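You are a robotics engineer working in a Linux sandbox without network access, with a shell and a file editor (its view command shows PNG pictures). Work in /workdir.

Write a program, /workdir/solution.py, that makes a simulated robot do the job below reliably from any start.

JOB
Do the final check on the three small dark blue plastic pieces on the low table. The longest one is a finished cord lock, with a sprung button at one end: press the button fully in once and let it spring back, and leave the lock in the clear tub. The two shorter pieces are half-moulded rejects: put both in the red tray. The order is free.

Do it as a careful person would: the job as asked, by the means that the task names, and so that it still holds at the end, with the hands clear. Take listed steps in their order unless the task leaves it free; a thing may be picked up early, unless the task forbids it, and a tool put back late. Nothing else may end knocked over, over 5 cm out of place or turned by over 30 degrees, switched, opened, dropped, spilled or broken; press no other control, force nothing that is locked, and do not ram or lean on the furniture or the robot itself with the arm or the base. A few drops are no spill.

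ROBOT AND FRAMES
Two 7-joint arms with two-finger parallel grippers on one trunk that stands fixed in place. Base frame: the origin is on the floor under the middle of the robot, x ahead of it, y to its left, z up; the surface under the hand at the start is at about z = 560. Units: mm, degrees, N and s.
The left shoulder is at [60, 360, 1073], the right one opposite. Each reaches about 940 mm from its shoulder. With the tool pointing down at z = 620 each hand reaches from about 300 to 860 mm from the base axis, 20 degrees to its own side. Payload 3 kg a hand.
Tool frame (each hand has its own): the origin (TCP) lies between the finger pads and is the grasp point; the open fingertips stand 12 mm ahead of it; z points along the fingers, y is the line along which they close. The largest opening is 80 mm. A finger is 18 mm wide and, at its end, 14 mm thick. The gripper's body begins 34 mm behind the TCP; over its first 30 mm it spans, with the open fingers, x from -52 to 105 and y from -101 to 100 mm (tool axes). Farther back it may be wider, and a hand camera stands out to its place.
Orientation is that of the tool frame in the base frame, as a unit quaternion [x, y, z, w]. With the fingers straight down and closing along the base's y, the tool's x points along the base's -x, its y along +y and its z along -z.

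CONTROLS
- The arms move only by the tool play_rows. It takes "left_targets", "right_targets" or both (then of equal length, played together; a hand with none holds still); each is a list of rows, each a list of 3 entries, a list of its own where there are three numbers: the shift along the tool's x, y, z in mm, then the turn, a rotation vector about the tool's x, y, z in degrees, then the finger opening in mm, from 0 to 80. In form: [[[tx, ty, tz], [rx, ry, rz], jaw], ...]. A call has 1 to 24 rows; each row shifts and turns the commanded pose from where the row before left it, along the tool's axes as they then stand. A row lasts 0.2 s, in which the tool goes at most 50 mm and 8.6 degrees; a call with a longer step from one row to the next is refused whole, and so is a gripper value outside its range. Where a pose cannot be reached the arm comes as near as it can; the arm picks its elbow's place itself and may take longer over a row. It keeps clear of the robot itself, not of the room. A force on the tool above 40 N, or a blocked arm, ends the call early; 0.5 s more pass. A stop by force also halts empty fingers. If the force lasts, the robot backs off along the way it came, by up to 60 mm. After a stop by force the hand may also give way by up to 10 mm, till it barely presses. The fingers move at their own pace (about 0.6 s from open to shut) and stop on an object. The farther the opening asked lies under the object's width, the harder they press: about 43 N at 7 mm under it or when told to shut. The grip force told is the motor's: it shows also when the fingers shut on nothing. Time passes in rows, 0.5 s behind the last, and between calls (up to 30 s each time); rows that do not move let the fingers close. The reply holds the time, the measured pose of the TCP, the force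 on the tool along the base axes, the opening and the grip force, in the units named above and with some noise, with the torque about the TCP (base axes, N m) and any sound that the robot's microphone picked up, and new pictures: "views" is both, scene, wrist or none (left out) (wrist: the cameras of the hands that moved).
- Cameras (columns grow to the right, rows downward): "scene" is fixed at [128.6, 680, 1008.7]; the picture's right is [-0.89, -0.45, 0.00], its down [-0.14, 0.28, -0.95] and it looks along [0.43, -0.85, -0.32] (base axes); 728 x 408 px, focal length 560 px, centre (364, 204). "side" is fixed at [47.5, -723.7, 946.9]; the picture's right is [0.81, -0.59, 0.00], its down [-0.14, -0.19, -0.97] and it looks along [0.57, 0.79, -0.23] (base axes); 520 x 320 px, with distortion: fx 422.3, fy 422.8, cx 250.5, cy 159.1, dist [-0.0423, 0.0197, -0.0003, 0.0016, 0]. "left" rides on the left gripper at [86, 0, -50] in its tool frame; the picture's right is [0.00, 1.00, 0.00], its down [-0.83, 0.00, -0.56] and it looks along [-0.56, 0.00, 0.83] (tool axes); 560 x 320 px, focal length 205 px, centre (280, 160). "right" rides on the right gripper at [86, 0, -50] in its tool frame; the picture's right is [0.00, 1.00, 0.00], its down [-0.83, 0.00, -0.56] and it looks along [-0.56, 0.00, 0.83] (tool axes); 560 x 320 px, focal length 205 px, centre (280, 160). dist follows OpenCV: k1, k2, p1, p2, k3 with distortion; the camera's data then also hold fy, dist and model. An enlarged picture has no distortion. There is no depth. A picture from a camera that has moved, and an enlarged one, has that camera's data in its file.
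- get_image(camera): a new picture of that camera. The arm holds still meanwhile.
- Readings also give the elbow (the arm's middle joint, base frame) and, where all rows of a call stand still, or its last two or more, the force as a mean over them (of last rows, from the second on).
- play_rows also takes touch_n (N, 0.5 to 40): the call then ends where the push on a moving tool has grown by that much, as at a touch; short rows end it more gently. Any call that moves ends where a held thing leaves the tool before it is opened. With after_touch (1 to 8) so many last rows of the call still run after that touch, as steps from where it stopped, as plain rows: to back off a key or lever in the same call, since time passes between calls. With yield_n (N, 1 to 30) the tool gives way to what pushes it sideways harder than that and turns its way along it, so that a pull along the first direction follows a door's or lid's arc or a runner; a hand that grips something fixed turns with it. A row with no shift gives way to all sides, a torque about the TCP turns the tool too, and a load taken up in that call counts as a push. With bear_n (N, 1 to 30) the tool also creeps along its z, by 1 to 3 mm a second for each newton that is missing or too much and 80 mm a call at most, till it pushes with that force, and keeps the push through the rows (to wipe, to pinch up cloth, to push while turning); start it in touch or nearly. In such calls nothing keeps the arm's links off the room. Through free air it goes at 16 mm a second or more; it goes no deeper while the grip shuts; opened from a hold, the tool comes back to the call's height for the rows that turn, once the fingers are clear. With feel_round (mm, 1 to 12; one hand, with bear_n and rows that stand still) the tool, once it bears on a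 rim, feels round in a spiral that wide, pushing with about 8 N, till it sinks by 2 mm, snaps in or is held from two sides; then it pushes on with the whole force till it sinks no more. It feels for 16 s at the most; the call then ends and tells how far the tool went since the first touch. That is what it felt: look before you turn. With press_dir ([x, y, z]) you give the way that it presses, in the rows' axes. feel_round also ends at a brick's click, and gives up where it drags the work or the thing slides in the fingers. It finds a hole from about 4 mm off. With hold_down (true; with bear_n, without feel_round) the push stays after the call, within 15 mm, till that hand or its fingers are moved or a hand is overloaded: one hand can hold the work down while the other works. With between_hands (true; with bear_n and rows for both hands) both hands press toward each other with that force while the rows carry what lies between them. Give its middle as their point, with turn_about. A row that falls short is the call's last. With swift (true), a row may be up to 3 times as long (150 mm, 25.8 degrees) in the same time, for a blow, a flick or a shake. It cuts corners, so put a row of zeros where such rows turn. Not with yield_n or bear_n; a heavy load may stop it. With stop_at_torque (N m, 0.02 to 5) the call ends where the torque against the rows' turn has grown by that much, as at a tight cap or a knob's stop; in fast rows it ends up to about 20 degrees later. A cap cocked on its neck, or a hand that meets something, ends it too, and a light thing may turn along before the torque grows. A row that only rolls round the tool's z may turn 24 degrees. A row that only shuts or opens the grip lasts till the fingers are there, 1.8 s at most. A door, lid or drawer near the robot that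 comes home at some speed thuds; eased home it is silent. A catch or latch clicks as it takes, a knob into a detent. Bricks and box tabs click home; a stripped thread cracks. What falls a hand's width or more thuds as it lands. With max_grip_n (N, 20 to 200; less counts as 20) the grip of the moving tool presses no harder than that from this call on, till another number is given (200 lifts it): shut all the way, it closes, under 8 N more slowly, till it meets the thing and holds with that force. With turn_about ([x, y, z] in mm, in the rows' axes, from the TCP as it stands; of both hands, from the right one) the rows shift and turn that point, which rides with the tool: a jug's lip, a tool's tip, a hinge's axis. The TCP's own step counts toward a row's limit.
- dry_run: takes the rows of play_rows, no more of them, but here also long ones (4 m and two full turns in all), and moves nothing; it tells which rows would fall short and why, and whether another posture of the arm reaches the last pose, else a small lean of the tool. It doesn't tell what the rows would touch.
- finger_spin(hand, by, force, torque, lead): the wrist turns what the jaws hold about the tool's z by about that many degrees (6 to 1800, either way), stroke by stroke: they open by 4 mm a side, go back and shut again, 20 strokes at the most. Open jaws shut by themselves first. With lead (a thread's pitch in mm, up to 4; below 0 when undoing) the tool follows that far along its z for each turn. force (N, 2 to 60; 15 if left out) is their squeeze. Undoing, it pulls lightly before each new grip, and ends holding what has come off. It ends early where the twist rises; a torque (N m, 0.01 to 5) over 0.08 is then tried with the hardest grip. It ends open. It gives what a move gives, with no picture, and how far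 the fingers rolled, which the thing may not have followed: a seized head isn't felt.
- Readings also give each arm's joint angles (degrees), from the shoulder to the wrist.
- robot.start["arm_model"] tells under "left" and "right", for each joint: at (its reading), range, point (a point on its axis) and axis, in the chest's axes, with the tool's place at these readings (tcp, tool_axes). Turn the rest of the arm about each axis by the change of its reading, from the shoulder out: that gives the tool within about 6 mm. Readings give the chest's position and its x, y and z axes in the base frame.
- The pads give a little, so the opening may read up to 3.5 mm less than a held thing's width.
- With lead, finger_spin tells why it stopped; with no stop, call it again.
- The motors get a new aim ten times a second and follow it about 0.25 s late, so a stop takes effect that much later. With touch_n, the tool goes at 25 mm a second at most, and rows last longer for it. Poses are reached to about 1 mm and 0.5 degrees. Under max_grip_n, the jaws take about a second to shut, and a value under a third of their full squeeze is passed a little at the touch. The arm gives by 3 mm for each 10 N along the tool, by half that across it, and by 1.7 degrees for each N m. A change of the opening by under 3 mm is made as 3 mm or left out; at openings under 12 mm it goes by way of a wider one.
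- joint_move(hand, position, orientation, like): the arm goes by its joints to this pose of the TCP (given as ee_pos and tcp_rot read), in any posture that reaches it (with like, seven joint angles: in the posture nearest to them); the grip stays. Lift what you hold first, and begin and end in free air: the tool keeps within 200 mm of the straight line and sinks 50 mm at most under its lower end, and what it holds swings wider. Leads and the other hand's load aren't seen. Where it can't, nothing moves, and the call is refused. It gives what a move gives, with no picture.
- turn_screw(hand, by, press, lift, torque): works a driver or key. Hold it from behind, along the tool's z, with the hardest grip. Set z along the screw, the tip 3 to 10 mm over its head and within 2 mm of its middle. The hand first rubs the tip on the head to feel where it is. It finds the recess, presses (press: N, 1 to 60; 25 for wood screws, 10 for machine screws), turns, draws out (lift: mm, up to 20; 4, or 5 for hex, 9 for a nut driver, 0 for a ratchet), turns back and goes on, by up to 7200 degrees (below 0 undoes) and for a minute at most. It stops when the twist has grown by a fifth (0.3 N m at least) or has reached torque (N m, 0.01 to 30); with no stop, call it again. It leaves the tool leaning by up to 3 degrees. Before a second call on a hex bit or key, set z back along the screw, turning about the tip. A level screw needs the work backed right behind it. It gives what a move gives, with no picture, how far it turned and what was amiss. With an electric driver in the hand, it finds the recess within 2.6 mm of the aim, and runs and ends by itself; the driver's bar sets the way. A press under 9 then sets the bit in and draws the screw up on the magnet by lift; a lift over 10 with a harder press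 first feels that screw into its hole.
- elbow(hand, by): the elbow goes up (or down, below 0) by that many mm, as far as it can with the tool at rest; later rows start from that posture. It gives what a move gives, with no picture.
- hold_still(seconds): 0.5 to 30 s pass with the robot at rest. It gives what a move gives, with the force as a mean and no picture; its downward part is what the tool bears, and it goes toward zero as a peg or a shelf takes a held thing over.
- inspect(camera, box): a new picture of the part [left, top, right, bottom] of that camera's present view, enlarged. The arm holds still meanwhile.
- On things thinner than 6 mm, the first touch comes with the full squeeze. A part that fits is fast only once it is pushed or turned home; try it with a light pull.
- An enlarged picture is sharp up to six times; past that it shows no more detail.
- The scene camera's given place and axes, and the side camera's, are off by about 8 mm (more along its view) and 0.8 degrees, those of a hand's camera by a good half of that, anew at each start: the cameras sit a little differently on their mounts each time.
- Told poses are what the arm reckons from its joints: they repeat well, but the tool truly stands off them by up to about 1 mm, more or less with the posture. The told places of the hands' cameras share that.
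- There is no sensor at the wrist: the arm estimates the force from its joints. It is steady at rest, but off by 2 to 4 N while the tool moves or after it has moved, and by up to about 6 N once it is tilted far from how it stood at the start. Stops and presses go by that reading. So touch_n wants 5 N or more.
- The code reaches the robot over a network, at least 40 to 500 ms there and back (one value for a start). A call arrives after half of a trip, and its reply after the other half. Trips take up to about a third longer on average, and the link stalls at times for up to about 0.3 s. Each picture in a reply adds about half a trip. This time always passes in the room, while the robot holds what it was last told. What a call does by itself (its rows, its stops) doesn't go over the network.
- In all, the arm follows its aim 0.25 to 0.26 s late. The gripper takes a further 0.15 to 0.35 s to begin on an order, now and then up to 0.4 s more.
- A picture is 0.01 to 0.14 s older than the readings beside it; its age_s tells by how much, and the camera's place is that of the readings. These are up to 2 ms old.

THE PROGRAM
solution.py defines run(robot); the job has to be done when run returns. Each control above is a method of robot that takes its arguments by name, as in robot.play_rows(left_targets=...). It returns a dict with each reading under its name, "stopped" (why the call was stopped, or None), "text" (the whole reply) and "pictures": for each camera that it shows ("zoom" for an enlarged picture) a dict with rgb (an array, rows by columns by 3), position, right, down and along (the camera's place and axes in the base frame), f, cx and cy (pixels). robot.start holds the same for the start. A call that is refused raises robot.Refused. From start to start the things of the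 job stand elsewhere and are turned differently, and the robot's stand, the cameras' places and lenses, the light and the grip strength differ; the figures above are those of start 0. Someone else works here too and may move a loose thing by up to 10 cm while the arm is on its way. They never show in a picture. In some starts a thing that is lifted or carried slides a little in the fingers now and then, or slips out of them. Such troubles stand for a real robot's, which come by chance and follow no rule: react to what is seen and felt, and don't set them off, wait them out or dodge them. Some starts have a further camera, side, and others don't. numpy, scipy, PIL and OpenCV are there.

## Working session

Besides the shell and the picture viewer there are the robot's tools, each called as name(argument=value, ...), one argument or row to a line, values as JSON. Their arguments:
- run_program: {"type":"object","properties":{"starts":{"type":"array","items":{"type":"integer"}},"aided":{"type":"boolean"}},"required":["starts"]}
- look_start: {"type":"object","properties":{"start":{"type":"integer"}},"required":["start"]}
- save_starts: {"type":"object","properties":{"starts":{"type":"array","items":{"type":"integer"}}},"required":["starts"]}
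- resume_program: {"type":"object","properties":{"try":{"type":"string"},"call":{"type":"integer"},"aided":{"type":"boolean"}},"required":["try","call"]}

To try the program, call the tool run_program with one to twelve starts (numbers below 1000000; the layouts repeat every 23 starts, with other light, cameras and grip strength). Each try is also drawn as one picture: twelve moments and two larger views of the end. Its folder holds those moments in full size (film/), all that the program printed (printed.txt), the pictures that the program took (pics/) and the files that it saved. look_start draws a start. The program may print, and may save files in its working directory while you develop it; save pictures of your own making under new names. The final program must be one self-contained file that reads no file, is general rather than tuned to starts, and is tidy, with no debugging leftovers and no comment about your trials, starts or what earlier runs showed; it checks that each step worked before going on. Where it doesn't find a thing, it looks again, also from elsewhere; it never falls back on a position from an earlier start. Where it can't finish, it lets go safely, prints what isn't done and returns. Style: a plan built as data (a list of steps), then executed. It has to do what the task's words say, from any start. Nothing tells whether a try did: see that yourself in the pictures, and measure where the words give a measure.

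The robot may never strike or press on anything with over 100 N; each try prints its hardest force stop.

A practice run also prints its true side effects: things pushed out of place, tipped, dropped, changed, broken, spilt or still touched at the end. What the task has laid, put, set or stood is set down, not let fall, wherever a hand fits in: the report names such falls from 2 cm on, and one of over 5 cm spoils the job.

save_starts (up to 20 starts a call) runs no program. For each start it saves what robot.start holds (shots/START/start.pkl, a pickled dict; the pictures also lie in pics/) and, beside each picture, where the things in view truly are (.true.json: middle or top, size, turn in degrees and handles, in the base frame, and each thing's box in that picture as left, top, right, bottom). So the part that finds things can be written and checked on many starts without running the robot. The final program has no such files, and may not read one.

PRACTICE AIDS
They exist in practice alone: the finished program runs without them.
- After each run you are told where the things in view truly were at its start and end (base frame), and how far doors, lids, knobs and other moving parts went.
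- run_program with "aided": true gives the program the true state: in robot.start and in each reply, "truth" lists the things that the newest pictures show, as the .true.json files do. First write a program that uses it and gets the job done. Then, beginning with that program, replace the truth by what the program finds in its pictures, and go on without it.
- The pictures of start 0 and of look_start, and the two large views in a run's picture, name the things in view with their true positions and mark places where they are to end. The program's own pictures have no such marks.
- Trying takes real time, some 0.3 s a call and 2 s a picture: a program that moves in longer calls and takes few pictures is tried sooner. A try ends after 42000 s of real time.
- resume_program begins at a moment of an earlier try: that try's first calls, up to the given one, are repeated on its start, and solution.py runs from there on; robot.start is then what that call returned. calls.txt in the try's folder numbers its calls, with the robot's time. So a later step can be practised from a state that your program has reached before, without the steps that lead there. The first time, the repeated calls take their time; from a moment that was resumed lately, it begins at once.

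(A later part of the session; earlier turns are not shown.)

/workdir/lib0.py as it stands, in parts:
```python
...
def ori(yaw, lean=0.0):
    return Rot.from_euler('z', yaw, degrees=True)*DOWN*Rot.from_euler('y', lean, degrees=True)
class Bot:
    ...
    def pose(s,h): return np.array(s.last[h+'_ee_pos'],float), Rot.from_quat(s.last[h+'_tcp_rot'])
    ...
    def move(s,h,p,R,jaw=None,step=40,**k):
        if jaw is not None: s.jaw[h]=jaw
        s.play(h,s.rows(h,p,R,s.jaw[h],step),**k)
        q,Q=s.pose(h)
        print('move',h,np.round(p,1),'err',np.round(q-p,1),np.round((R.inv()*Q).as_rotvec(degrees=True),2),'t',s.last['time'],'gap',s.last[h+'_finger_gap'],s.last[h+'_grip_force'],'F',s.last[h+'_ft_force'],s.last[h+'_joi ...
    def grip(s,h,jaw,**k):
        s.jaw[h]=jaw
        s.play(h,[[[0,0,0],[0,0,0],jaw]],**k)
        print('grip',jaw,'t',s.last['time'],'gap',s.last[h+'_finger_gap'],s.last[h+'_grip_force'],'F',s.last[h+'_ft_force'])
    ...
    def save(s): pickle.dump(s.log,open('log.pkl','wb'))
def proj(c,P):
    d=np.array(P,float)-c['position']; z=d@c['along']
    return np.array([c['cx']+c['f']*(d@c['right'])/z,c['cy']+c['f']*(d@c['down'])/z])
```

View /workdir/v/a.png

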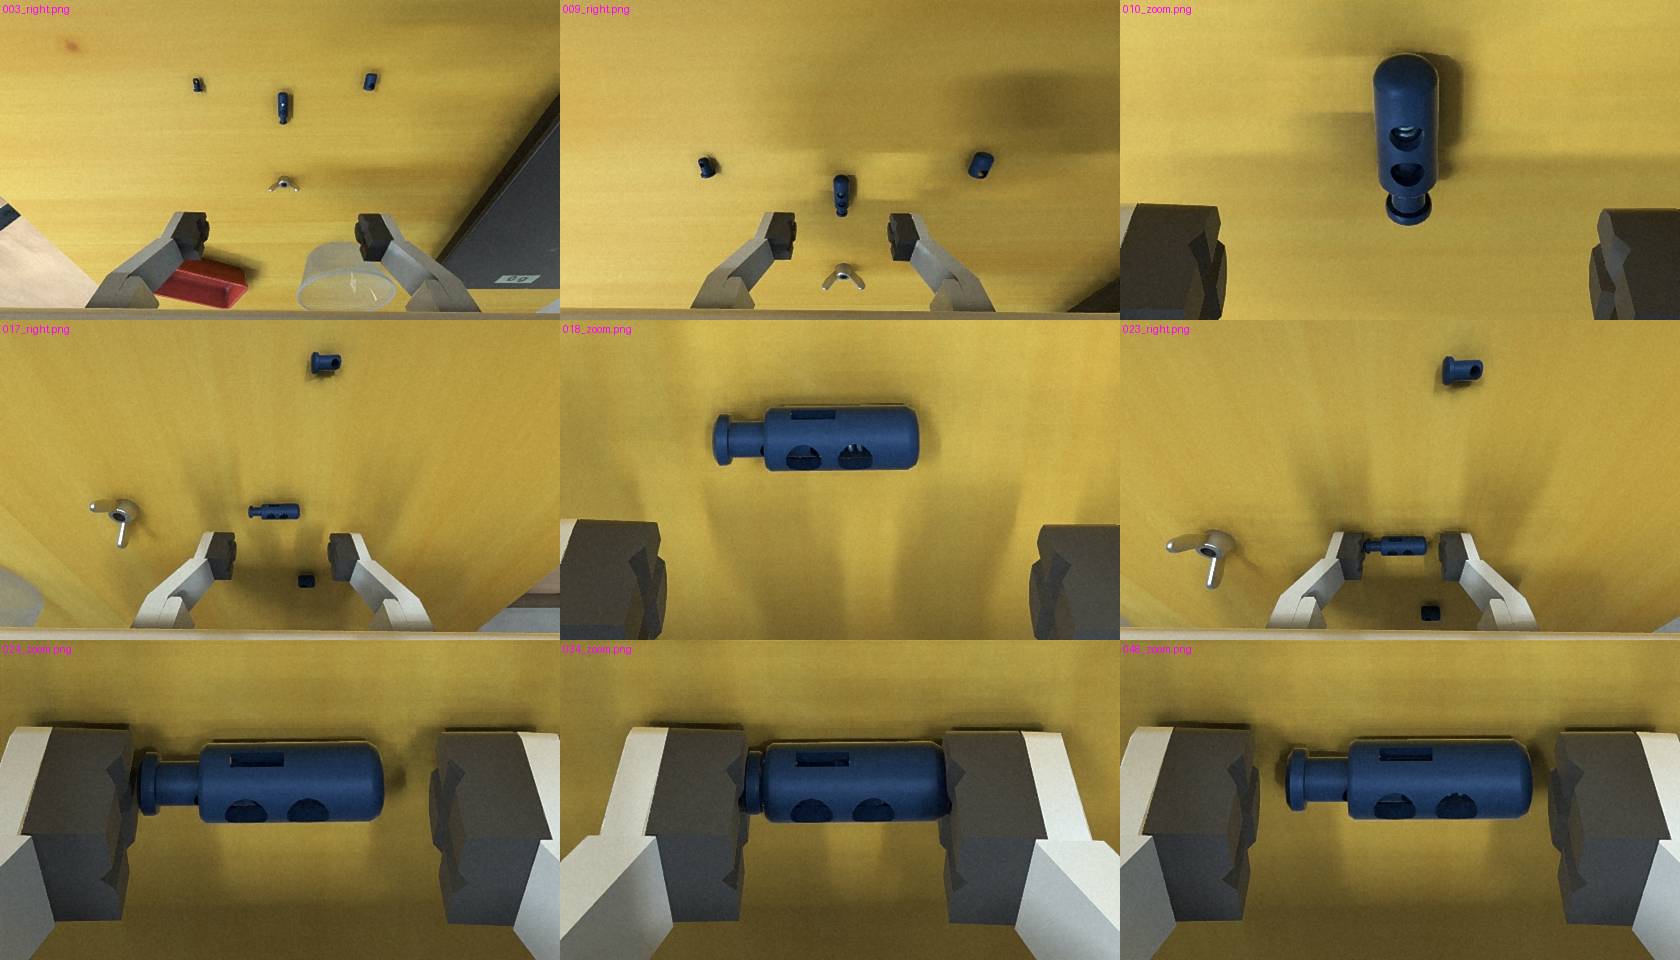

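View /workdir/v/b.png

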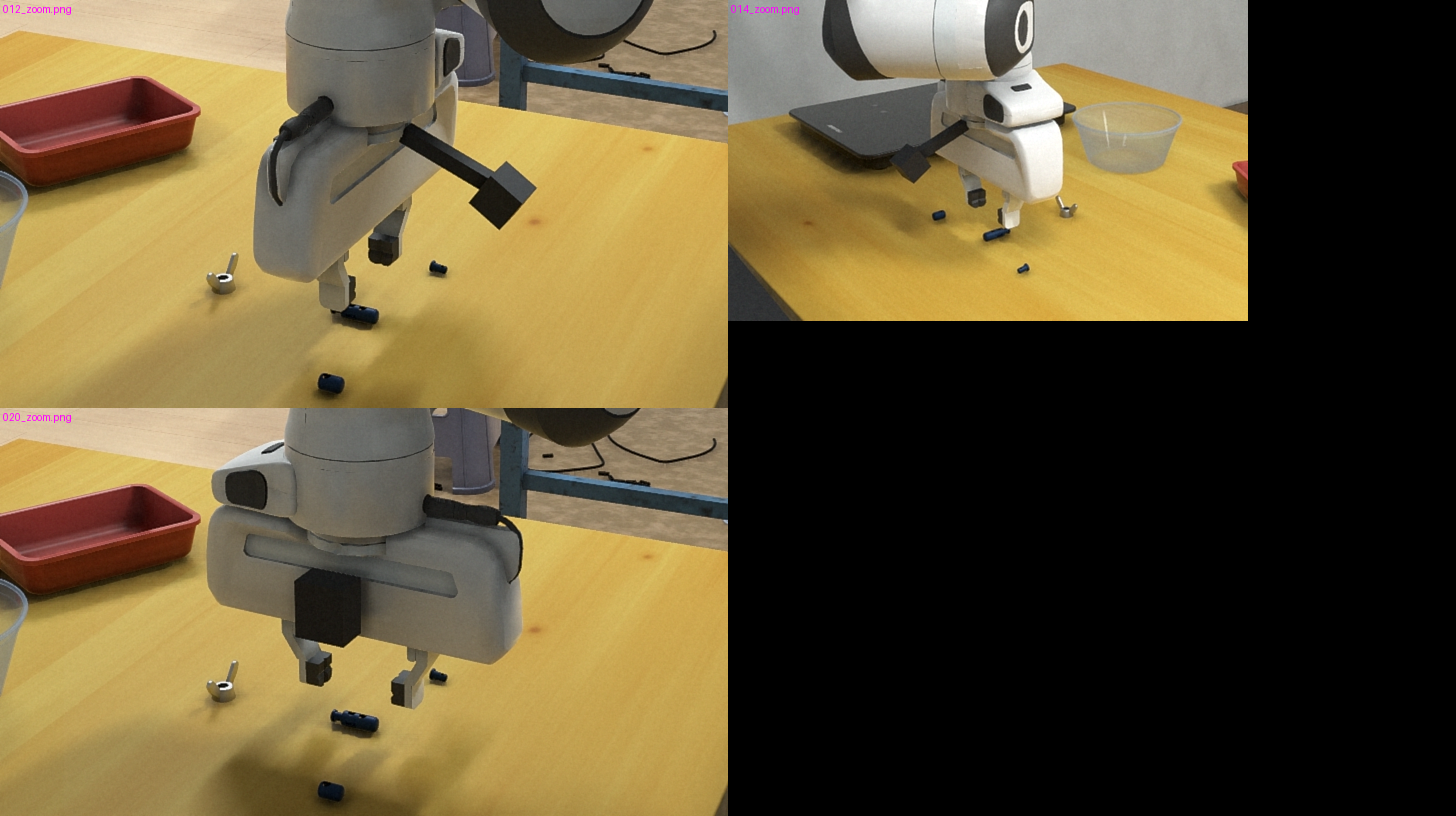

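```bash
cd /workdir; cp lib0.py solution.py; cat >> solution.py <<'E'
SH={'left':np.array([60,360.]),'right':np.array([60,-360.])}
def run(robot):
    b=Bot(robot); T={}
    def upd(r):
        for t in r.get('truth',[]):
            o=T.get(t['name'])
            if o and np.linalg.norm(np.subtract(o['centre'],t['centre']))>8 and 'button' not in t['name']: print('MOVED',t['name'],o['centre'],o.get('yaw'),'->',t['centre'],t.get('yaw'),t.get('tilt'),'time',b.last['time'])
            T[t['name']]=t
    def pic(cam,tag,box=None):
        r=b.pic(cam,tag,box); r['state']={k:v for k,v in b.last.items() if k not in('pictures','truth','text')}; upd(r); return r
    upd(robot.start)
    PARK={'left':[430,400,880],'right':[430,-400,880]}
    C=lambda n:np.array(T[n]['centre'],float)
    def survey(h):
        o='left' if h=='right' else 'right'
        b.move(o,[*b.pose(o)[0][:2],880],b.pose(o)[1]); b.move(o,PARK[o],ori(0),80)
        sg=-1 if h=='right' else 1
        b.move(h,[400,60*sg,860],ori(0),80); pic(h,'survey1'); 
        b.move(h,[620,100*sg,840],ori(0),80); pic(h,'survey2')
        b.move(h,[430,60*sg,660],ori(0),80); pic(h,'cal'); pic(h,'calz',[140,160,420,320])
    def hover(h,n,turn,jaw):
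        for k in range(3):
            c=C(n); yaw=T[n]['yaw']-90+turn
            lo=-45 if h=='right' else -135
            yaw=(yaw-lo)%180+lo
            if n=='finished cord lock' and turn and 'cord lock button' in T: c=c+(C('cord lock button')-c)*0.33
            b.move(h,[c[0],c[1],645],ori(yaw),jaw); c0=C(n)
            r=pic(h,'hover '+n); u=proj(r['pictures'][h],C(n)); 
            if np.linalg.norm(C(n)-c0)<3:
                pic(h,'hoverz '+n,[u[0]-70,u[1]-40,u[0]+70,u[1]+40]); return c,yaw
        return c,yaw
    def down(h,c,yaw):
        b.move(h,[c[0],c[1],578],ori(yaw),step=20)
        b.move(h,[c[0],c[1],568],ori(yaw),step=1,touch_n=6)
        print(b.last['stopped'])
        z=b.pose(h)[0][2]
        b.move(h,[c[0],c[1],z+1.2],ori(yaw))
        pic(h,'low',[210,175,350,255])
    def press(h):
        c,yaw=hover(h,'finished cord lock',90,50); down(h,c,yaw)
        b.grip(h,0); b.grip(h,0); b.grip(h,50); b.move(h,[c[0],c[1],645],ori(yaw),step=20)
    def carry(h,n,dest,off):
        for k in range(3):
            c,yaw=hover(h,n,0,36); down(h,c,yaw); b.grip(h,0); zg=b.pose(h)[0][2]
            pic(h,'held',[210,175,350,255])
            b.move(h,[c[0],c[1],650],ori(yaw),step=20)
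            for j in range(3):
                if b.last[h+'_finger_gap']<3 or b.last['stopped']: break
                d0=C(dest); d=d0[:2].copy(); v=d-SH[h]; r=np.linalg.norm(v); v/=r
                d=d-v*np.clip(r-730,0,33)+off*np.array([-v[1],v[0]]); r=np.linalg.norm(d-SH[h])
                lean=np.clip((r-738)*0.45,0,25); yaw=np.degrees(np.arctan2(v[1],v[0]))
                R=ori(yaw,-lean)
                if R.apply([0,0,1])[:2]@v<0: R=ori(yaw,lean)
                b.move(h,[*d,650],R,step=30); pic(h,'over '+dest)
                if np.linalg.norm(C(dest)-d0)<3: break
            if b.last[h+'_finger_gap']<3 or b.last['stopped']:
                print('LOST',b.last['text'][:200]); b.grip(h,36); p=b.pose(h)[0]; b.move(h,[p[0]-30,p[1],780],ori(0)); pic(h,'lost'); pic('scene','lost'); continue
            pic(h,'held2',[210,175,350,255])
            z=(591+lean*0.45) if 'tub' in dest else zg+3+lean*0.1
            b.move(h,[*d,z],R,step=5,touch_n=8); print('lean',lean); pic(h,'in '+dest)
            b.grip(h,22); b.move(h,[*d,660],R,step=20); pic(h,'after '+dest)
            b.move(h,[d[0]-40,d[1],760],ori(0)); pic(h,'after2 '+dest)
            return
    pic('scene','scene')
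    tub=C('empty clear tub')[:2]
    h=min(SH,key=lambda k:np.linalg.norm(tub-SH[k]))
    survey(h); press(h); carry(h,'finished cord lock','empty clear tub',0)
    survey('right')
    carry('right','half-moulded barrel','red parts tray',15)
    carry('right','half-moulded plunger','red parts tray',-15)
    b.move('right',[500,-200,860],ori(0),80); pic('right','end')
    b.save()
E
```

```text
(no output)
```

run_program(
  starts=[0,1,2,3,5,6],
  aided=true,
)

```text
start 0: the program ran to its end; ended at 135 s after 92 calls; force stops 0; side effects: none; picture: runs/004_start0/film.png
truly, at the start (base frame, mm): finished cord lock middle [493.0, -19.0, 565.0], turned 92.0 degrees; empty clear tub middle [766.0, 78.0, 591.0], turned -69.0 degrees; half-moulded barrel middle [471.0, 60.0, 565.0], turned 92.0 degrees; red parts tray middle [815.0, -165.0, 577.0], turned 63.0 degrees; parcel scale middle [632.0, 365.0, 575.0], turned 92.0 degrees; wing nut middle [593.0, -16.0, 570.0], turned 92.0 degrees; parcel scale tare button middle [771.0, 456.0, 591.0], slid to -0.0 (shut 0.0, open 2.0)
truly, at the end (base frame, mm): finished cord lock middle [737.0, 89.0, 569.0], turned 68.0 degrees; cord lock button middle [747.0, 85.0, 569.0], slid to -0.0 (shut 0.0, open 5.0); empty clear tub middle [766.0, 78.0, 591.0], turned -69.0 degrees; half-moulded barrel middle [784.0, -143.0, 569.0], turned -76.0 degrees; red parts tray middle [815.0, -164.0, 577.0], turned 63.0 degrees; half-moulded plunger middle [789.0, -185.0, 568.0], turned 106.0 degrees; wing nut middle [593.0, -16.0, 570.0], turned 92.0 degrees; parcel scale middle [632.0, 365.0, 575.0], turned 92.0 degrees
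truly, parts that move: parcel scale tare button slides from 0 (shut) to 2 (open) mm: -0 at the start, -0 to -0 on the way, -0 at the end; cord lock button slides from 0 (shut) to 5 (open) mm: -0 at the start, -0 to 5 on the way, -0 at the end
0.0] 105.0 -> [785.0, -157.0, 569.0] 104.0 90 time 100.5
move right [ 739.3 -158.7  760. ] err [0.  0.7 1.3] [ 0.   -0.34 -0.11] t 102.7 gap 22.0 0.1 F [0.9, -0.2, 1.1] [11.0, 53.1, 6.7, 85.1, -8.1, 42.0, 20.9]
move right [ 475. -100.  645.] err [-0.3  0.2  0.2] [0.11 0.   0.05] t 105.8 gap 35.9 0.0 F [2.3, 0.0, 0.9] [29.1, 47.1, 1.1, 128.0, -10.9, 5.1, 38.8]
move right [ 475. -100.  578.] err [-0.2  0.3  0.1] [0.11 0.12 0.05] t 108.7 gap 35.9 0.0 F [0.9, -0.5, 1.3] [30.0, 58.6, 0.2, 120.2, -10.4, 1.5, 38.6]
STOP stopped in row 10 (right hand): the force on the tool changed by as much as was asked; the commanded pose now lies on the row's line, as far along as the tool got
move right [ 475. -100.  568.] err [-0.3  0.3  4.3] [-0.12  0.23  0.05] t 111.5 gap 35.9 0.0 F [1.5, -0.2, 0.4] [29.7, 59.5, 0.5, 119.5, -10.4, 1.1, 38.4]
stopped in row 10 (right hand): the force on the tool changed by as much as was asked; the commanded pose now lies on the row's line, as far along as the tool got
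move right [ 475.  -100.   573.5] err [-0.5  0.4 -0.2] [-0.23  0.23  0.05] t 112.6 gap 35.9 0.0 F [1.5, -0.2, 0.1] [29.6, 59.4, 0.5, 119.6, -10.4, 1.1, 38.4]
grip 0 t 114.9 gap 6.6 43.5 F [1.5, -0.2, 0.1]
move right [ 475. -100.  650.] err [ 0.3 -0.1  0.4] [ 0.23 -0.23  0.05] t 117.2 gap 6.6 43.0 F [0.3, 0.8, 0.5] [29.5, 46.2, 0.9, 128.5, -10.1, 5.2, 38.2]
move right [ 786.8 -186.8  650. ] err [-0.3  0.   0.6] [-0.05 -0.04 -0.05] t 120.3 gap 6.6 43.2 F [-1.6, -0.4, 1.3] [7.8, 74.3, 8.0, 64.1, -11.9, 38.2, 4.3]
MOVED half-moulded plunger [475.0, -100.0, 564.0] 94.0 -> [788.0, -187.0, 641.0] 107.0 79 time 120.3
move right [ 786.8 -186.8  576.7] err [1.1 0.8 0.9] [-0.14 -0.17  0.07] t 125.4 gap 6.6 43.1 F [1.3, 1.1, 2.2] [9.4, 90.0, 7.7, 45.5, -11.1, 40.7, 2.7]
lean 4.129588594314891
MOVED half-moulded plunger [788.0, -186.0, 641.0] 107.0 -> [789.0, -186.0, 568.0] 106.0 79 time 125.4
grip 22 t 127.5 gap 21.6 0.0 F [0.8, 1.0, 1.4]
move right [ 786.8 -186.8  660. ] err [-0.2 -0.3 -0.4] [-0.14 -0.17  0.07] t 129.4 gap 21.6 0.0 F [-1.6, -0.8, 0.2] [7.9, 72.7, 7.7, 65.7, -11.4, 38.0, 4.1]
MOVED half-moulded barrel [786.0, -157.0, 569.0] 104.0 -> [784.0, -143.0, 569.0] -76.0 90 time 129.4
move right [ 746.8 -186.8  760. ] err [-0.2  0.   0.3] [0.23 0.11 0.  ] t 131.5 gap 21.6 0.0 F [0.2, -0.7, -0.9] [8.2, 53.4, 7.3, 84.7, -8.9, 42.7, 19.1]
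move right [ 500 -200  860] err [0.6 0.  0. ] [ 0.11 -0.11  0.  ] t 134.3 gap 80.1 0.0 F [0.5, 1.0, 0.6] [7.7, 9.5, 11.7, 143.7, -4.6, 27.0, 23.4]

start 1: the program ran to its end; ended at 94 s after 92 calls; force stops 0; side effects: none; picture: runs/004_start1/film.png
truly, at the start (base frame, mm): finished cord lock middle [458.0, -51.0, 565.0], turned 85.0 degrees; cord lock button middle [470.0, -52.0, 565.0], slid to -0.0 (shut 0.0, open 5.0); empty clear tub middle [727.0, 53.0, 591.0], turned 144.0 degrees; half-moulded barrel middle [446.0, 30.0, 565.0], turned 85.0 degrees; red parts tray middle [657.0, -163.0, 577.0], turned 175.0 degrees; parcel scale middle [644.0, 313.0, 575.0], turned 85.0 degrees; wing nut middle [558.0, -61.0, 570.0], turned 85.0 degrees; parcel scale tare button middle [794.0, 386.0, 591.0], slid to -0.0 (shut 0.0, open 2.0)
truly, at the end (base frame, mm): finished cord lock middle [723.0, 60.0, 569.0], turned 66.0 degrees; empty clear tub middle [727.0, 53.0, 591.0], turned 144.0 degrees; half-moulded barrel middle [652.0, -147.0, 569.0], turned 109.0 degrees; red parts tray middle [657.0, -163.0, 577.0], turned 175.0 degrees; half-moulded plunger middle [661.0, -177.0, 567.0], turned 108.0 degrees; wing nut middle [558.0, -61.0, 570.0], turned 85.0 degrees; parcel scale middle [644.0, 313.0, 575.0], turned 85.0 degrees
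truly, parts that move: cord lock button slides from 0 (shut) to 5 (open) mm: -0 at the start, -0 to 5 on the way, -0 at the end; parcel scale tare button slides from 0 (shut) to 2 (open) mm: -0 at the start, -0 to -0 on the way, -0 at the end
.8  760. ] err [ 0.  -0.  -0.2] [ 0.23 -0.11  0.23] t 72.2 gap 21.8 0.1 F [-2.2, -1.8, 1.3] [8.7, 38.3, 11.3, 115.5, -15.7, 27.5, 31.8]
move right [ 431. -129.  645.] err [-0.4 -0.1  0.6] [ 0.    0.   -0.07] t 74.1 gap 35.8 0.1 F [0.0, -1.1, 2.5] [29.2, 44.9, -0.8, 136.9, -17.8, -1.8, 51.4]
move right [ 431. -129.  578.] err [ 0.2  0.3 -0.3] [ 0.    0.11 -0.07] t 75.8 gap 35.8 0.0 F [-2.2, -1.3, 1.6] [30.8, 57.1, -2.0, 128.7, -16.5, -5.9, 51.1]
STOP stopped in row 9 (right hand): the force on the tool changed by as much as was asked; the commanded pose now lies on the row's line, as far along as the tool got
move right [ 431. -129.  568.] err [0.7 0.6 4.2] [ 0.    0.11 -0.07] t 78.2 gap 35.8 0.0 F [-2.4, -0.9, 1.4] [30.9, 58.2, -2.0, 127.9, -16.3, -6.2, 51.0]
stopped in row 9 (right hand): the force on the tool changed by as much as was asked; the commanded pose now lies on the row's line, as far along as the tool got
move right [ 431.  -129.   573.4] err [-0.2 -0.2 -0.3] [ 0.    0.11 -0.07] t 79.0 gap 35.8 0.0 F [-2.7, -0.6, 0.9] [30.9, 58.0, -2.0, 128.2, -16.4, -6.3, 51.0]
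grip 0 t 80.4 gap 6.6 36.9 F [-2.6, -0.7, 0.9]
move right [ 431. -129.  650.] err [-0.5  0.5  0.2] [-0.12 -0.11  0.39] t 81.9 gap 6.6 36.8 F [-1.8, -2.2, 0.1] [29.5, 44.0, -0.6, 137.5, -16.1, -1.7, 50.5]
move right [ 661.7 -177.2  650. ] err [-0.   0.   0.5] [-0.02  0.11 -0.04] t 84.1 gap 6.6 37.3 F [-2.2, -2.9, 1.4] [5.0, 58.3, 11.1, 98.2, -22.1, 25.8, 12.7]
MOVED half-moulded plunger [431.0, -129.0, 564.0] 85.0 -> [662.0, -177.0, 641.0] 108.0 83 time 84.1
STOP stopped in row 15 (right hand): the force on the tool changed by as much as was asked; the commanded pose now lies on the row's line, as far along as the tool got
move right [ 661.7 -177.2  576.1] err [0.6 0.3 0.5] [ 0.11  0.02 -0.04] t 88.1 gap 6.6 36.9 F [-1.9, -1.1, 0.6] [6.0, 69.8, 10.0, 88.9, -24.3, 23.5, 13.7]
lean 0.0
MOVED half-moulded plunger [662.0, -177.0, 641.0] 108.0 -> [662.0, -177.0, 567.0] 108.0 84 time 88.1
grip 22 t 89.2 gap 21.6 0.0 F [-2.4, -1.3, 0.7]
move right [ 661.7 -177.2  660. ] err [-0.4 -0.2  0. ] [ 0.11  0.02 -0.04] t 90.7 gap 21.6 0.1 F [-1.7, -0.7, 0.0] [4.1, 56.9, 11.9, 99.3, -23.3, 26.2, 13.5]
move right [ 621.7 -177.2  760. ] err [ 0.1 -0.3 -1.3] [-0.34 -0.23  0.11] t 92.1 gap 21.6 0.1 F [-2.5, -3.1, 1.4] [5.0, 38.4, 12.0, 115.9, -16.0, 26.8, 28.8]
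move right [ 500 -200  860] err [ 0.3 -0.9 -0.1] [0.11 0.   0.11] t 93.8 gap 79.8 0.1 F [-2.2, -2.4, 2.0] [0.0, 9.8, 18.9, 143.7, -7.1, 27.3, 25.1]

start 2: the program ran to its end; ended at 125 s after 92 calls; force stops 0; side effects: none; picture: runs/004_start2/film.png
truly, at the start (base frame, mm): finished cord lock middle [520.0, 14.0, 565.0], turned 94.0 degrees; cord lock button middle [531.0, 15.0, 565.0], slid to -0.0 (shut 0.0, open 5.0); empty clear tub middle [788.0, 108.0, 591.0], turned -175.0 degrees; half-moulded barrel middle [495.0, 92.0, 565.0], turned 94.0 degrees; red parts tray middle [721.0, -136.0, 577.0], turned 94.0 degrees; half-moulded plunger middle [505.0, -67.0, 563.0], turned 94.0 degrees; parcel scale middle [645.0, 403.0, 575.0], turned 94.0 degrees; wing nut middle [620.0, 21.0, 570.0], turned 94.0 degrees
truly, at the end (base frame, mm): finished cord lock middle [755.0, 120.0, 569.0], turned 71.0 degrees; cord lock button middle [766.0, 116.0, 569.0], slid to -0.0 (shut 0.0, open 5.0); empty clear tub middle [788.0, 108.0, 591.0], turned -175.0 degrees; half-moulded barrel middle [716.0, -122.0, 569.0], turned 108.0 degrees; red parts tray middle [721.0, -136.0, 577.0], turned 94.0 degrees; half-moulded plunger middle [727.0, -151.0, 568.0], turned 109.0 degrees; parcel scale middle [645.0, 403.0, 575.0], turned 94.0 degrees; wing nut middle [620.0, 21.0, 570.0], turned 94.0 degrees
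truly, parts that move: cord lock button slides from 0 (shut) to 5 (open) mm: -0 at the start, -0 to 5 on the way, -0 at the end
0.4]
move right [ 716.2 -121.8  660. ] err [-0.1 -0.4 -0.3] [0.   0.   0.19] t 94.1 gap 22.3 0.1 F [-0.8, -0.1, -2.4] [12.0, 65.4, 9.4, 79.8, -14.6, 35.9, 9.3]
move right [ 676.2 -121.8  760. ] err [-0.9 -0.4  0. ] [-0.23 -0.34 -0.11] t 96.0 gap 22.3 0.0 F [0.4, 0.2, -2.1] [12.8, 46.2, 8.8, 99.4, -11.0, 35.0, 27.7]
move right [505. -67. 645.] err [-0.7 -0.6  0.9] [ 0.22  0.24 -0.13] t 98.7 gap 36.2 0.2 F [-1.0, -0.1, -2.0] [27.4, 49.7, 3.7, 119.7, -15.0, 11.3, 40.4]
move right [505. -67. 578.] err [ 0.2  0.6 -0.5] [ 0.22  0.35 -0.01] t 101.4 gap 36.2 0.0 F [0.1, -0.2, -0.4] [28.8, 60.9, 2.3, 111.6, -14.7, 8.1, 40.5]
STOP stopped in row 9 (right hand): the force on the tool changed by as much as was asked; the commanded pose now lies on the row's line, as far along as the tool got
move right [505. -67. 568.] err [0.8 0.3 4.4] [-0.23 -0.12 -0.01] t 103.9 gap 36.2 0.1 F [-1.5, -0.2, 0.0] [28.8, 61.8, 2.2, 111.1, -14.7, 7.2, 40.4]
stopped in row 9 (right hand): the force on the tool changed by as much as was asked; the commanded pose now lies on the row's line, as far along as the tool got
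move right [505.  -67.  573.6] err [-0.3  0.2 -0.2] [-0.23 -0.12 -0.01] t 105.0 gap 36.2 0.1 F [-0.9, 0.3, -0.7] [28.8, 61.6, 2.2, 111.5, -14.7, 7.1, 40.4]
grip 0 t 106.9 gap 6.7 23.0 F [-0.8, 0.4, -0.9]
move right [505. -67. 650.] err [-0.4 -0.4 -0.4] [ 0.34  0.24 -0.01] t 109.0 gap 6.7 22.8 F [0.1, 0.7, -2.1] [27.7, 49.0, 3.5, 120.0, -14.1, 11.7, 39.9]
move right [ 725.8 -150.2  650. ] err [ 0.6 -0.2  1.1] [-0.17 -0.38  0.08] t 111.5 gap 6.7 22.9 F [-1.4, 0.3, -0.6] [8.9, 66.8, 10.0, 78.7, -15.6, 35.4, 7.1]
MOVED half-moulded plunger [505.0, -67.0, 564.0] 94.0 -> [727.0, -151.0, 641.0] 109.0 83 time 111.5
move right [ 725.8 -150.2  576.4] err [ 0.5 -0.1  1. ] [-0.23 -0.04  0.08] t 116.3 gap 6.7 23.3 F [-0.7, -0.8, 2.0] [10.4, 79.1, 9.1, 66.8, -15.2, 35.2, 6.1]
lean 0.0
MOVED half-moulded plunger [727.0, -150.0, 641.0] 109.0 -> [727.0, -150.0, 568.0] 109.0 84 time 116.3
grip 22 t 118.2 gap 21.8 0.0 F [-0.1, 0.2, -0.3]
move right [ 725.8 -150.2  660. ] err [ 1.  -0.2  0.2] [-0.09 -0.13 -0.39] t 120.1 gap 21.8 0.1 F [-0.8, -0.4, -1.4] [9.1, 65.5, 9.8, 79.6, -15.1, 36.0, 6.4]
move right [ 685.8 -150.2  760. ] err [-0.6 -0.3  0. ] [-0.23  0.23  0.23] t 122.0 gap 21.8 0.1 F [0.9, -0.6, -1.1] [9.8, 46.3, 9.2, 99.0, -11.1, 35.7, 25.5]
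move right [ 500 -200  860] err [ 0.4  0.1 -0.7] [0.23 0.   0.11] t 124.6 gap 80.0 0.1 F [0.5, 0.3, -1.9] [5.4, 9.7, 13.9, 143.6, -5.5, 27.1, 24.1]

start 3: the program ran to its end; ended at 115 s after 92 calls; force stops 0; side effects: none; picture: runs/004_start3/film.png
truly, at the start (base frame, mm): finished cord lock middle [461.0, 26.0, 565.0], turned 93.0 degrees; cord lock button middle [472.0, 27.0, 565.0], slid to -0.0 (shut 0.0, open 5.0); empty clear tub middle [714.0, 98.0, 591.0], turned -84.0 degrees; red parts tray middle [824.0, -93.0, 577.0], turned -51.0 degrees; half-moulded plunger middle [446.0, -55.0, 563.0], turned 93.0 degrees; parcel scale middle [589.0, 414.0, 575.0], turned 93.0 degrees; wing nut middle [561.0, 32.0, 570.0], turned 93.0 degrees; parcel scale tare button middle [726.0, 509.0, 591.0], slid to -0.0 (shut 0.0, open 2.0)
truly, at the end (base frame, mm): finished cord lock middle [709.0, 100.0, 569.0], turned 68.0 degrees; cord lock button middle [720.0, 96.0, 569.0], slid to -0.0 (shut 0.0, open 5.0); empty clear tub middle [714.0, 98.0, 591.0], turned -84.0 degrees; red parts tray middle [814.0, -105.0, 577.0], turned -54.0 degrees; half-moulded plunger middle [783.0, -117.0, 568.0], turned 157.0 degrees; parcel scale middle [589.0, 414.0, 575.0], turned 93.0 degrees; wing nut middle [561.0, 32.0, 570.0], turned 93.0 degrees; parcel scale tare button middle [726.0, 509.0, 591.0], slid to -0.0 (shut 0.0, open 2.0)
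truly, parts that move: cord lock button slides from 0 (shut) to 5 (open) mm: -0 at the start, -0 to 5 on the way, -0 at the end; parcel scale tare button slides from 0 (shut) to 2 (open) mm: -0 at the start, -0 to -0 on the way, -0 at the end
0.9, 47.9, 26.9]
move right [446. -55. 645.] err [-0.2  1.1  0.9] [-0.23 -0.12  0.25] t 88.5 gap 35.9 0.1 F [-0.4, -0.7, 1.9] [33.6, 47.2, 2.1, 127.4, -15.2, 5.4, 47.4]
move right [446. -55. 578.] err [ 0.7 -0.3  0.1] [-0.23 -0.01 -0.21] t 90.7 gap 35.9 0.0 F [0.6, -0.2, 0.3] [34.9, 58.8, 0.6, 119.7, -14.9, 1.5, 46.9]
STOP stopped in row 9 (right hand): the force on the tool changed by as much as was asked; the commanded pose now lies on the row's line, as far along as the tool got
move right [446. -55. 568.] err [-0.4  0.3  4.1] [-0.23 -0.12 -0.21] t 93.2 gap 35.9 0.2 F [0.6, -1.5, 1.1] [35.2, 59.7, 0.5, 118.9, -14.7, 1.2, 47.0]
stopped in row 9 (right hand): the force on the tool changed by as much as was asked; the commanded pose now lies on the row's line, as far along as the tool got
move right [446.  -55.  573.3] err [ 0.  -0.2 -0.2] [-0.01  0.34  0.25] t 94.2 gap 35.9 0.1 F [-0.2, -0.8, -0.6] [34.8, 59.5, 0.8, 118.9, -14.6, 2.0, 47.0]
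grip 0 t 95.8 gap 6.5 43.0 F [-0.5, -1.2, -1.0]
move right [446. -55. 650.] err [ 0.  -0.4  0. ] [-0.23  0.11 -0.32] t 97.6 gap 6.5 43.1 F [0.0, 0.6, 0.3] [33.4, 46.5, 2.2, 128.0, -14.4, 5.7, 45.9]
move right [ 795.7 -121.9  650. ] err [ 0.1 -1.1  1.6] [0.02 0.   0.32] t 101.4 gap 6.5 43.0 F [-0.4, -1.3, 2.1] [10.5, 76.0, 9.6, 65.3, -18.1, 24.2, 8.4]
MOVED half-moulded plunger [445.0, -55.0, 564.0] 92.0 -> [798.0, -121.0, 642.0] 108.0 67 time 101.4
move right [ 795.7 -121.9  577.8] err [ 0.  -0.1  0.5] [ 0.53 -0.26  0.25] t 106.5 gap 6.5 42.8 F [0.1, 0.4, 1.5] [12.5, 91.6, 9.2, 46.8, -16.9, 26.3, 6.3]
lean 15.864883433726352
MOVED red parts tray [822.0, -97.0, 577.0] -50.0 -> [816.0, -104.0, 577.0] -52.0 0 time 106.5
MOVED half-moulded plunger [798.0, -121.0, 642.0] 108.0 -> [798.0, -120.0, 569.0] 108.0 67 time 106.5
grip 22 t 108.1 gap 21.4 0.1 F [0.4, 0.1, 0.7]
move right [ 795.7 -121.9  660. ] err [ 0.6 -0.4  0.3] [ 0.15 -0.09  0.3 ] t 109.8 gap 21.4 0.1 F [0.8, -0.4, 0.4] [9.5, 74.7, 10.8, 66.5, -20.3, 24.4, 9.7]
MOVED half-moulded barrel [791.0, -91.0, 569.0] 112.0 -> [782.0, -90.0, 569.0] 112.0 90 time 109.8
MOVED half-moulded plunger [798.0, -120.0, 569.0] 108.0 -> [783.0, -117.0, 568.0] 157.0 83 time 109.8
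move right [ 755.7 -121.9  760. ] err [-0.1 -0.5 -0.1] [-0.34  0.23  0.  ] t 111.7 gap 21.4 0.0 F [-1.3, -1.3, 0.0] [10.9, 58.7, 10.6, 75.1, -11.8, 47.4, 24.6]
move right [ 500 -200  860] err [0.9 0.  0.9] [ 0.34  0.11 -0.23] t 115.1 gap 79.8 0.2 F [-0.6, -0.9, -0.9] [3.7, 9.6, 15.6, 143.4, -6.3, 27.7, 24.4]

start 5: the program ran to its end; ended at 97 s after 92 calls; force stops 0; side effects: none; picture: runs/004_start5/film.png
truly, at the start (base frame, mm): finished cord lock middle [500.0, -29.0, 565.0], turned 84.0 degrees; cord lock button middle [511.0, -30.0, 565.0], slid to -0.0 (shut 0.0, open 5.0); empty clear tub middle [701.0, 80.0, 591.0], turned 92.0 degrees; half-moulded barrel middle [488.0, 53.0, 565.0], turned 84.0 degrees; red parts tray middle [586.0, -250.0, 577.0], turned 20.0 degrees; half-moulded plunger middle [471.0, -106.0, 563.0], turned 84.0 degrees; wing nut middle [599.0, -39.0, 570.0], turned 84.0 degrees; parcel scale middle [689.0, 333.0, 575.0], turned 84.0 degrees
truly, at the end (base frame, mm): finished cord lock middle [700.0, 81.0, 569.0], turned 66.0 degrees; cord lock button middle [710.0, 77.0, 569.0], slid to -0.0 (shut 0.0, open 5.0); empty clear tub middle [701.0, 80.0, 591.0], turned 92.0 degrees; half-moulded barrel middle [583.0, -235.0, 569.0], turned 100.0 degrees; red parts tray middle [586.0, -250.0, 577.0], turned 20.0 degrees; half-moulded plunger middle [589.0, -266.0, 568.0], turned 100.0 degrees; wing nut middle [599.0, -39.0, 570.0], turned 84.0 degrees; parcel scale middle [689.0, 333.0, 575.0], turned 84.0 degrees
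truly, parts that move: cord lock button slides from 0 (shut) to 5 (open) mm: -0 at the start, -0 to 5 on the way, -0 at the end; parcel scale tare button slides from 0 (shut) to 2 (open) mm: -0 at the start, -0 to -0 on the way, -0 at the end
13.5, 17.4]
move right [ 542.9 -235.3  760. ] err [0.7 0.3 0.6] [0.   0.23 0.23] t 75.1 gap 22.2 0.1 F [-1.1, 1.7, 0.4] [2.9, 28.9, 9.3, 134.5, -14.8, 17.6, 25.4]
move right [ 471. -106.  645.] err [0.1 0.2 0.2] [ 0.01  0.23 -0.04] t 76.8 gap 36.2 0.1 F [-0.3, 2.0, 0.4] [27.7, 46.8, 1.6, 129.0, -12.8, 4.6, 47.6]
move right [ 471. -106.  578.] err [0.2 0.3 0.6] [-0.13 -0.34 -0.04] t 78.4 gap 36.2 0.0 F [-0.8, 1.4, 2.6] [29.6, 58.3, -0.1, 121.5, -12.2, 0.0, 47.7]
STOP stopped in row 9 (right hand): the force on the tool changed by as much as was asked; the commanded pose now lies on the row's line, as far along as the tool got
move right [ 471. -106.  568.] err [ 0.1 -0.3  4.3] [-0.13 -0.22 -0.04] t 80.9 gap 36.2 0.1 F [-0.4, 2.8, 1.4] [29.7, 59.3, -0.2, 120.7, -12.1, -0.3, 47.7]
stopped in row 9 (right hand): the force on the tool changed by as much as was asked; the commanded pose now lies on the row's line, as far along as the tool got
move right [ 471.  -106.   573.5] err [ 0.2 -0.1  0. ] [ 0.02  0.46 -0.04] t 81.7 gap 36.2 0.1 F [0.5, 2.4, 1.0] [28.9, 59.1, 0.5, 120.6, -12.2, 0.7, 47.3]
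grip 0 t 83.0 gap 6.6 39.5 F [0.5, 2.4, 0.9]
move right [ 471. -106.  650.] err [-0.1  0.3  0.1] [ 0.22 -0.24 -0.04] t 84.5 gap 6.6 39.3 F [0.2, 3.2, 0.8] [28.8, 45.9, 0.9, 129.6, -11.7, 4.5, 47.1]
move right [ 589.1 -264.7  650. ] err [-0.3 -0.  -0.4] [-0.14  0.22  0.11] t 86.5 gap 6.6 38.9 F [0.1, 1.7, 1.2] [0.5, 49.8, 6.5, 118.5, -21.9, 13.0, 14.5]
MOVED half-moulded plunger [471.0, -107.0, 564.0] 82.0 -> [589.0, -266.0, 639.0] 100.0 83 time 86.5
STOP stopped in row 15 (right hand): the force on the tool changed by as much as was asked; the commanded pose now lies on the row's line, as far along as the tool got
move right [ 589.1 -264.7  576.4] err [0.2 0.1 1. ] [-0.14  0.22  0.22] t 90.7 gap 6.6 39.5 F [-0.7, 0.7, 2.5] [2.9, 61.4, 4.0, 110.3, -21.9, 9.2, 14.9]
lean 0.0
MOVED half-moulded plunger [589.0, -266.0, 640.0] 100.0 -> [589.0, -265.0, 567.0] 100.0 84 time 90.7
grip 22 t 92.0 gap 21.4 0.0 F [-0.7, 0.9, 2.5]
move right [ 589.1 -264.7  660. ] err [-1.4 -0.3 -0.3] [ 0.02 -0.23 -0.25] t 93.6 gap 21.6 0.1 F [-0.3, 0.5, -0.6] [0.8, 48.0, 6.3, 120.0, -21.4, 12.8, 13.8]
move right [ 549.1 -264.7  760. ] err [0.5 0.9 0.2] [ 0.23 -0.23  0.  ] t 94.9 gap 21.6 0.0 F [-0.9, 1.9, 0.6] [0.5, 28.8, 8.4, 134.9, -14.9, 16.9, 22.2]
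move right [ 500 -200  860] err [-0.2 -0.5 -0.1] [-0.11  0.34  0.11] t 96.4 gap 79.8 0.0 F [0.5, 1.0, 1.1] [1.8, 9.7, 17.3, 143.6, -5.9, 27.5, 24.2]

start 6: the program ran to its end; ended at 105 s after 92 calls; force stops 0; side effects: none; picture: runs/004_start6/film.png
truly, at the start (base frame, mm): finished cord lock middle [540.0, -42.0, 565.0], turned 85.0 degrees; cord lock button middle [551.0, -43.0, 565.0], slid to -0.0 (shut 0.0, open 5.0); empty clear tub middle [809.0, -26.0, 591.0], turned -104.0 degrees; half-moulded barrel middle [527.0, 39.0, 565.0], turned 85.0 degrees; red parts tray middle [705.0, -230.0, 577.0], turned 79.0 degrees; half-moulded plunger middle [514.0, -120.0, 563.0], turned 85.0 degrees; wing nut middle [640.0, -50.0, 570.0], turned 85.0 degrees; parcel scale middle [721.0, 324.0, 575.0], turned 85.0 degrees
truly, at the end (base frame, mm): finished cord lock middle [791.0, -33.0, 569.0], turned 114.0 degrees; cord lock button middle [802.0, -29.0, 569.0], slid to -0.0 (shut 0.0, open 5.0); empty clear tub middle [809.0, -26.0, 591.0], turned -104.0 degrees; half-moulded barrel middle [701.0, -213.0, 569.0], turned 101.0 degrees; red parts tray middle [705.0, -230.0, 577.0], turned 79.0 degrees; half-moulded plunger middle [708.0, -244.0, 567.0], turned 102.0 degrees; wing nut middle [640.0, -50.0, 570.0], turned 85.0 degrees; parcel scale middle [721.0, 324.0, 575.0], turned 85.0 degrees
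truly, parts that move: cord lock button slides from 0 (shut) to 5 (open) mm: -0 at the start, -0 to 5 on the way, -0 at the end; parcel scale tare button slides from 0 (shut) to 2 (open) mm: -0 at the start, -0 to -0 on the way, -0 at the end
p 22.1 0.2 F [0.0, 2.0, -1.0]
move right [ 702.  -215.3  660. ] err [-1.  -1.2 -0.1] [ 0.13 -0.1  -0.42] t 78.1 gap 22.1 0.1 F [-0.1, 1.7, -2.0] [7.0, 59.2, 5.7, 92.5, -10.5, 28.7, 7.3]
move right [ 662.  -215.3  760. ] err [-0.1  0.2 -0.3] [-0.46 -0.11  0.23] t 79.6 gap 22.1 0.1 F [0.7, 3.5, -1.8] [8.1, 40.8, 5.3, 109.6, -6.0, 29.7, 17.4]
move right [ 514. -120.  645.] err [-0.2 -0.6  0.1] [0.25 0.45 0.04] t 81.9 gap 36.1 0.1 F [-1.1, 2.6, -1.0] [26.1, 48.4, 0.9, 123.5, -5.0, 8.6, 36.8]
move right [ 514. -120.  578.] err [-0.2  0.3  0.2] [-0.   -0.11 -0.07] t 83.8 gap 36.1 0.1 F [-0.4, 3.1, -0.2] [26.8, 59.6, 0.3, 116.1, -4.8, 4.2, 36.7]
STOP stopped in row 10 (right hand): the force on the tool changed by as much as was asked; the commanded pose now lies on the row's line, as far along as the tool got
move right [ 514. -120.  568.] err [1.  0.3 4.5] [-0.01 -0.23 -0.07] t 86.5 gap 36.1 0.0 F [-0.7, 1.7, 0.5] [26.8, 60.6, 0.3, 115.2, -4.7, 4.1, 36.7]
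stopped in row 10 (right hand): the force on the tool changed by as much as was asked; the commanded pose now lies on the row's line, as far along as the tool got
move right [ 514.  -120.   573.7] err [-0.3  0.  -0.1] [-0.01 -0.23 -0.07] t 87.3 gap 36.1 0.1 F [0.1, 1.5, -1.5] [26.8, 60.4, 0.3, 115.6, -4.7, 3.8, 36.7]
grip 0 t 89.0 gap 6.8 20.5 F [0.2, 1.4, -1.5]
move right [ 514. -120.  650.] err [-0.3 -0.6  0. ] [0.12 0.22 0.04] t 90.8 gap 6.8 21.3 F [1.2, 2.9, -0.9] [26.2, 47.5, 0.9, 124.1, -4.4, 8.6, 36.2]
move right [ 708.  -244.7  650. ] err [-0.3  0.5 -0.9] [-0.01  0.11 -0.08] t 93.0 gap 6.8 20.4 F [-0.6, 2.4, -1.1] [4.3, 61.0, 5.8, 90.8, -10.8, 28.7, 5.1]
MOVED half-moulded plunger [514.0, -120.0, 564.0] 86.0 -> [708.0, -245.0, 639.0] 103.0 83 time 93.0
move right [ 708.  -244.7  576.5] err [0.3 0.9 1. ] [-0.22 -0.14  0.15] t 97.2 gap 6.8 20.6 F [0.3, 2.2, 0.6] [5.1, 72.3, 5.1, 81.4, -10.5, 26.7, 4.9]
lean 0.0
MOVED half-moulded plunger [708.0, -244.0, 640.0] 103.0 -> [709.0, -244.0, 568.0] 102.0 84 time 97.2
grip 22 t 98.9 gap 21.8 0.1 F [0.4, 2.0, 0.6]
move right [ 708.  -244.7  660. ] err [-0.2 -0.7  0.1] [-0.22 -0.14  0.15] t 100.7 gap 21.8 0.1 F [-0.5, 2.4, -0.2] [4.2, 59.3, 5.9, 92.2, -10.1, 28.9, 4.9]
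move right [ 668.  -244.7  760. ] err [ 0.   0.9 -0.6] [ 0.34  0.   -0.11] t 102.2 gap 21.8 0.0 F [0.1, 1.2, -1.2] [6.1, 40.9, 4.6, 109.4, -6.6, 30.1, 15.3]
move right [ 500 -200  860] err [ 0.2 -0.4  0.2] [0. 0. 0.] t 104.3 gap 79.8 0.0 F [-0.4, 2.3, -1.0] [10.5, 9.3, 9.0, 143.7, -3.3, 27.1, 22.3]
```

```bash
cd /workdir; for s in 0 1 2 3 5 6; do echo == $s; grep -E "^grip 0|LOST|MOVED (red|empty|wing|parcel)|^lean" runs/004_start$s/printed.txt | cut -c1-110 | sed 's/F \[.*//' | tr '\n' '|'; echo; done; grep -B3 -A2 "^lean" runs/004_start6/printed.txt | head -8 | cut -c1-200; grep -B3 -A2 "^lean" runs/004_start3/printed.txt | sed -n 8,15p | cut -c1-200; sed -n 1,12p runs/004_start0/calls.txt | cut -c1-200
```

```text
== 0
grip 0 t 25.7 gap 25.7 42.8 |grip 0 t 26.8 gap 25.7 43.1 |grip 0 t 43.2 gap 8.8 43.8 |lean 0.0|grip 0 t 86.8 gap 8.8 42.2 |lean 4.016808548856324|grip 0 t 114.9 gap 6.6 43.5 |lean 4.129588594314891|
== 1
grip 0 t 17.4 gap 25.8 37.0 |grip 0 t 18.1 gap 25.8 36.9 |grip 0 t 29.8 gap 9.2 36.8 |lean 0.0|grip 0 t 60.2 gap 8.8 37.0 |lean 0.0|grip 0 t 80.4 gap 6.6 36.9 |lean 0.0|
== 2
grip 0 t 24.1 gap 26.1 23.2 |grip 0 t 25.1 gap 26.1 23.1 |grip 0 t 39.8 gap 9.0 23.3 |lean 0.0|grip 0 t 80.2 gap 9.0 23.1 |lean 0.0|grip 0 t 106.9 gap 6.7 23.0 |lean 0.0|
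== 3
grip 0 t 20.8 gap 25.7 42.4 |grip 0 t 21.9 gap 25.7 43.0 |grip 0 t 35.4 gap 8.7 43.3 |lean 0.0|grip 0 t 70.8 gap 8.9 42.7 |lean 17.30535222216653|grip 0 t 95.8 gap 6.5 43.0 |lean 15.864883433726352|MOVED red parts tray [822.0, -97.0, 577.0] -50.0 -> [816.0, -104.0, 577.0] -52.0 0 time 106.5|
== 5
grip 0 t 19.6 gap 25.8 39.2 |grip 0 t 20.4 gap 25.8 39.2 |grip 0 t 32.0 gap 8.8 39.0 |lean 0.0|grip 0 t 62.4 gap 9.1 38.9 |lean 0.0|grip 0 t 83.0 gap 6.6 39.5 |lean 0.0|
== 6
grip 0 t 21.1 gap 26.0 20.8 |grip 0 t 22.0 gap 26.0 20.5 |grip 0 t 34.6 gap 9.1 20.7 |lean 22.093076753920396|grip 0 t 65.6 gap 9.4 20.7 |lean 0.0|grip 0 t 89.0 gap 6.8 20.5 |lean 0.0|
move right [778.9 -39.4 650. ] err [ 1.2  0.6 -0.5] [-0.24  0.25 -0.26] t 38.5 gap 9.1 20.9 F [-0.6, 1.4, -0.5] [18.5, 78.4, 7.0, 63.1, -15.9, 17.4, 8.6]
MOVED finished cord lock [539.0, -42.0, 565.0] 85.0 -> [782.0, -38.0, 641.0] 114.0 69 time 38.5
move right [778.9 -39.4 600.9] err [-0.1  0.6  0.1] [0.01 0.04 0.15] t 41.7 gap 9.1 21.5 F [0.5, 2.9, -1.4] [19.3, 88.4, 7.0, 51.8, -15.1, 18.3, 7.7]
lean 22.093076753920396
MOVED finished cord lock [782.0, -38.0, 641.0] 114.0 -> [781.0, -38.0, 593.0] 114.0 68 time 41.7
grip 22 t 43.1 gap 22.1 0.0 F [0.3, 3.1, -1.6]
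--
move right [ 702.  -215.3  650. ] err [ 1.3  1.2 -1. ] [0.   0.   0.03] t 70.9 gap 9.1 20.6 F [0.7, 3.9, 0.0] [7.0, 61.2, 5.8, 90.4, -10.7, 28.9, 7.9]
move right [787.9 -89.7 650. ] err [0.5 1.7 2.4] [ 0.19 -0.4  -0.11] t 76.2 gap 8.9 43.1 F [-0.5, -0.4, 1.5] [14.4, 76.2, 7.8, 65.2, -17.7, 21.8, 11.2]
MOVED half-moulded barrel [436.0, 105.0, 565.0] 93.0 -> [791.0, -86.0, 645.0] 110.0 72 time 76.2
move right [787.9 -89.7 578. ] err [-0.9 -0.2  0.4] [ 0.21  0.2  -0.09] t 80.5 gap 8.9 43.3 F [0.3, -0.6, 0.7] [15.6, 92.0, 8.2, 46.3, -16.2, 25.4, 8.4]
lean 17.30535222216653
MOVED half-moulded barrel [791.0, -86.0, 645.0] 109.0 -> [790.0, -88.0, 571.0] 110.0 73 time 80.5
grip 22 t 81.9 gap 21.9 0.1 F [-0.4, -0.2, -0.6]
--
move right [ 795.7 -121.9  650. ] err [ 0.1 -1.1  1.6] [0.02 0.   0.32] t 101.4 gap 6.5 43.0 F [-0.4, -1.3, 2.1] [10.5, 76.0, 9.6, 65.3, -18.1, 24.2, 8.4]
1 0.2 s get_image
2 1.7 s play_rows
3 3.8 s play_rows
4 6.2 s play_rows
5 6.6 s get_image
6 9.0 s play_rows
7 9.4 s get_image
8 11.9 s play_rows
9 12.3 s get_image
10 12.9 s inspect
11 16.4 s play_rows
12 16.8 s get_image
```

```bash
cd /workdir; cat > show.py <<'E'
import sys,pickle,re
from PIL import Image, ImageDraw
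out=sys.argv[1]; nc=int(sys.argv[2]); pat=sys.argv[3]; ims=[]
for d in sys.argv[4:]:
    for tag,cam,box,r in pickle.load(open(d+'/log.pkl','rb')):
        if re.fullmatch(pat,tag):
            i=Image.fromarray(list(r['pictures'].values())[0]['rgb']); ImageDraw.Draw(i).text((3,3),d.split('/')[-1]+' '+tag,fill=(255,0,255)); ims.append(i)
W=560;H=320
im=Image.new('RGB',(W*nc,H*((len(ims)+nc-1)//nc)))
for k,i in enumerate(ims): im.paste(i,(k%nc*W,k//nc*H))
im.save(out); print(len(ims))
E
python3 show.py v/a.png 3 'survey.|calz|over.*|in.*|after.*' runs/004_start3
```

```text
18
```

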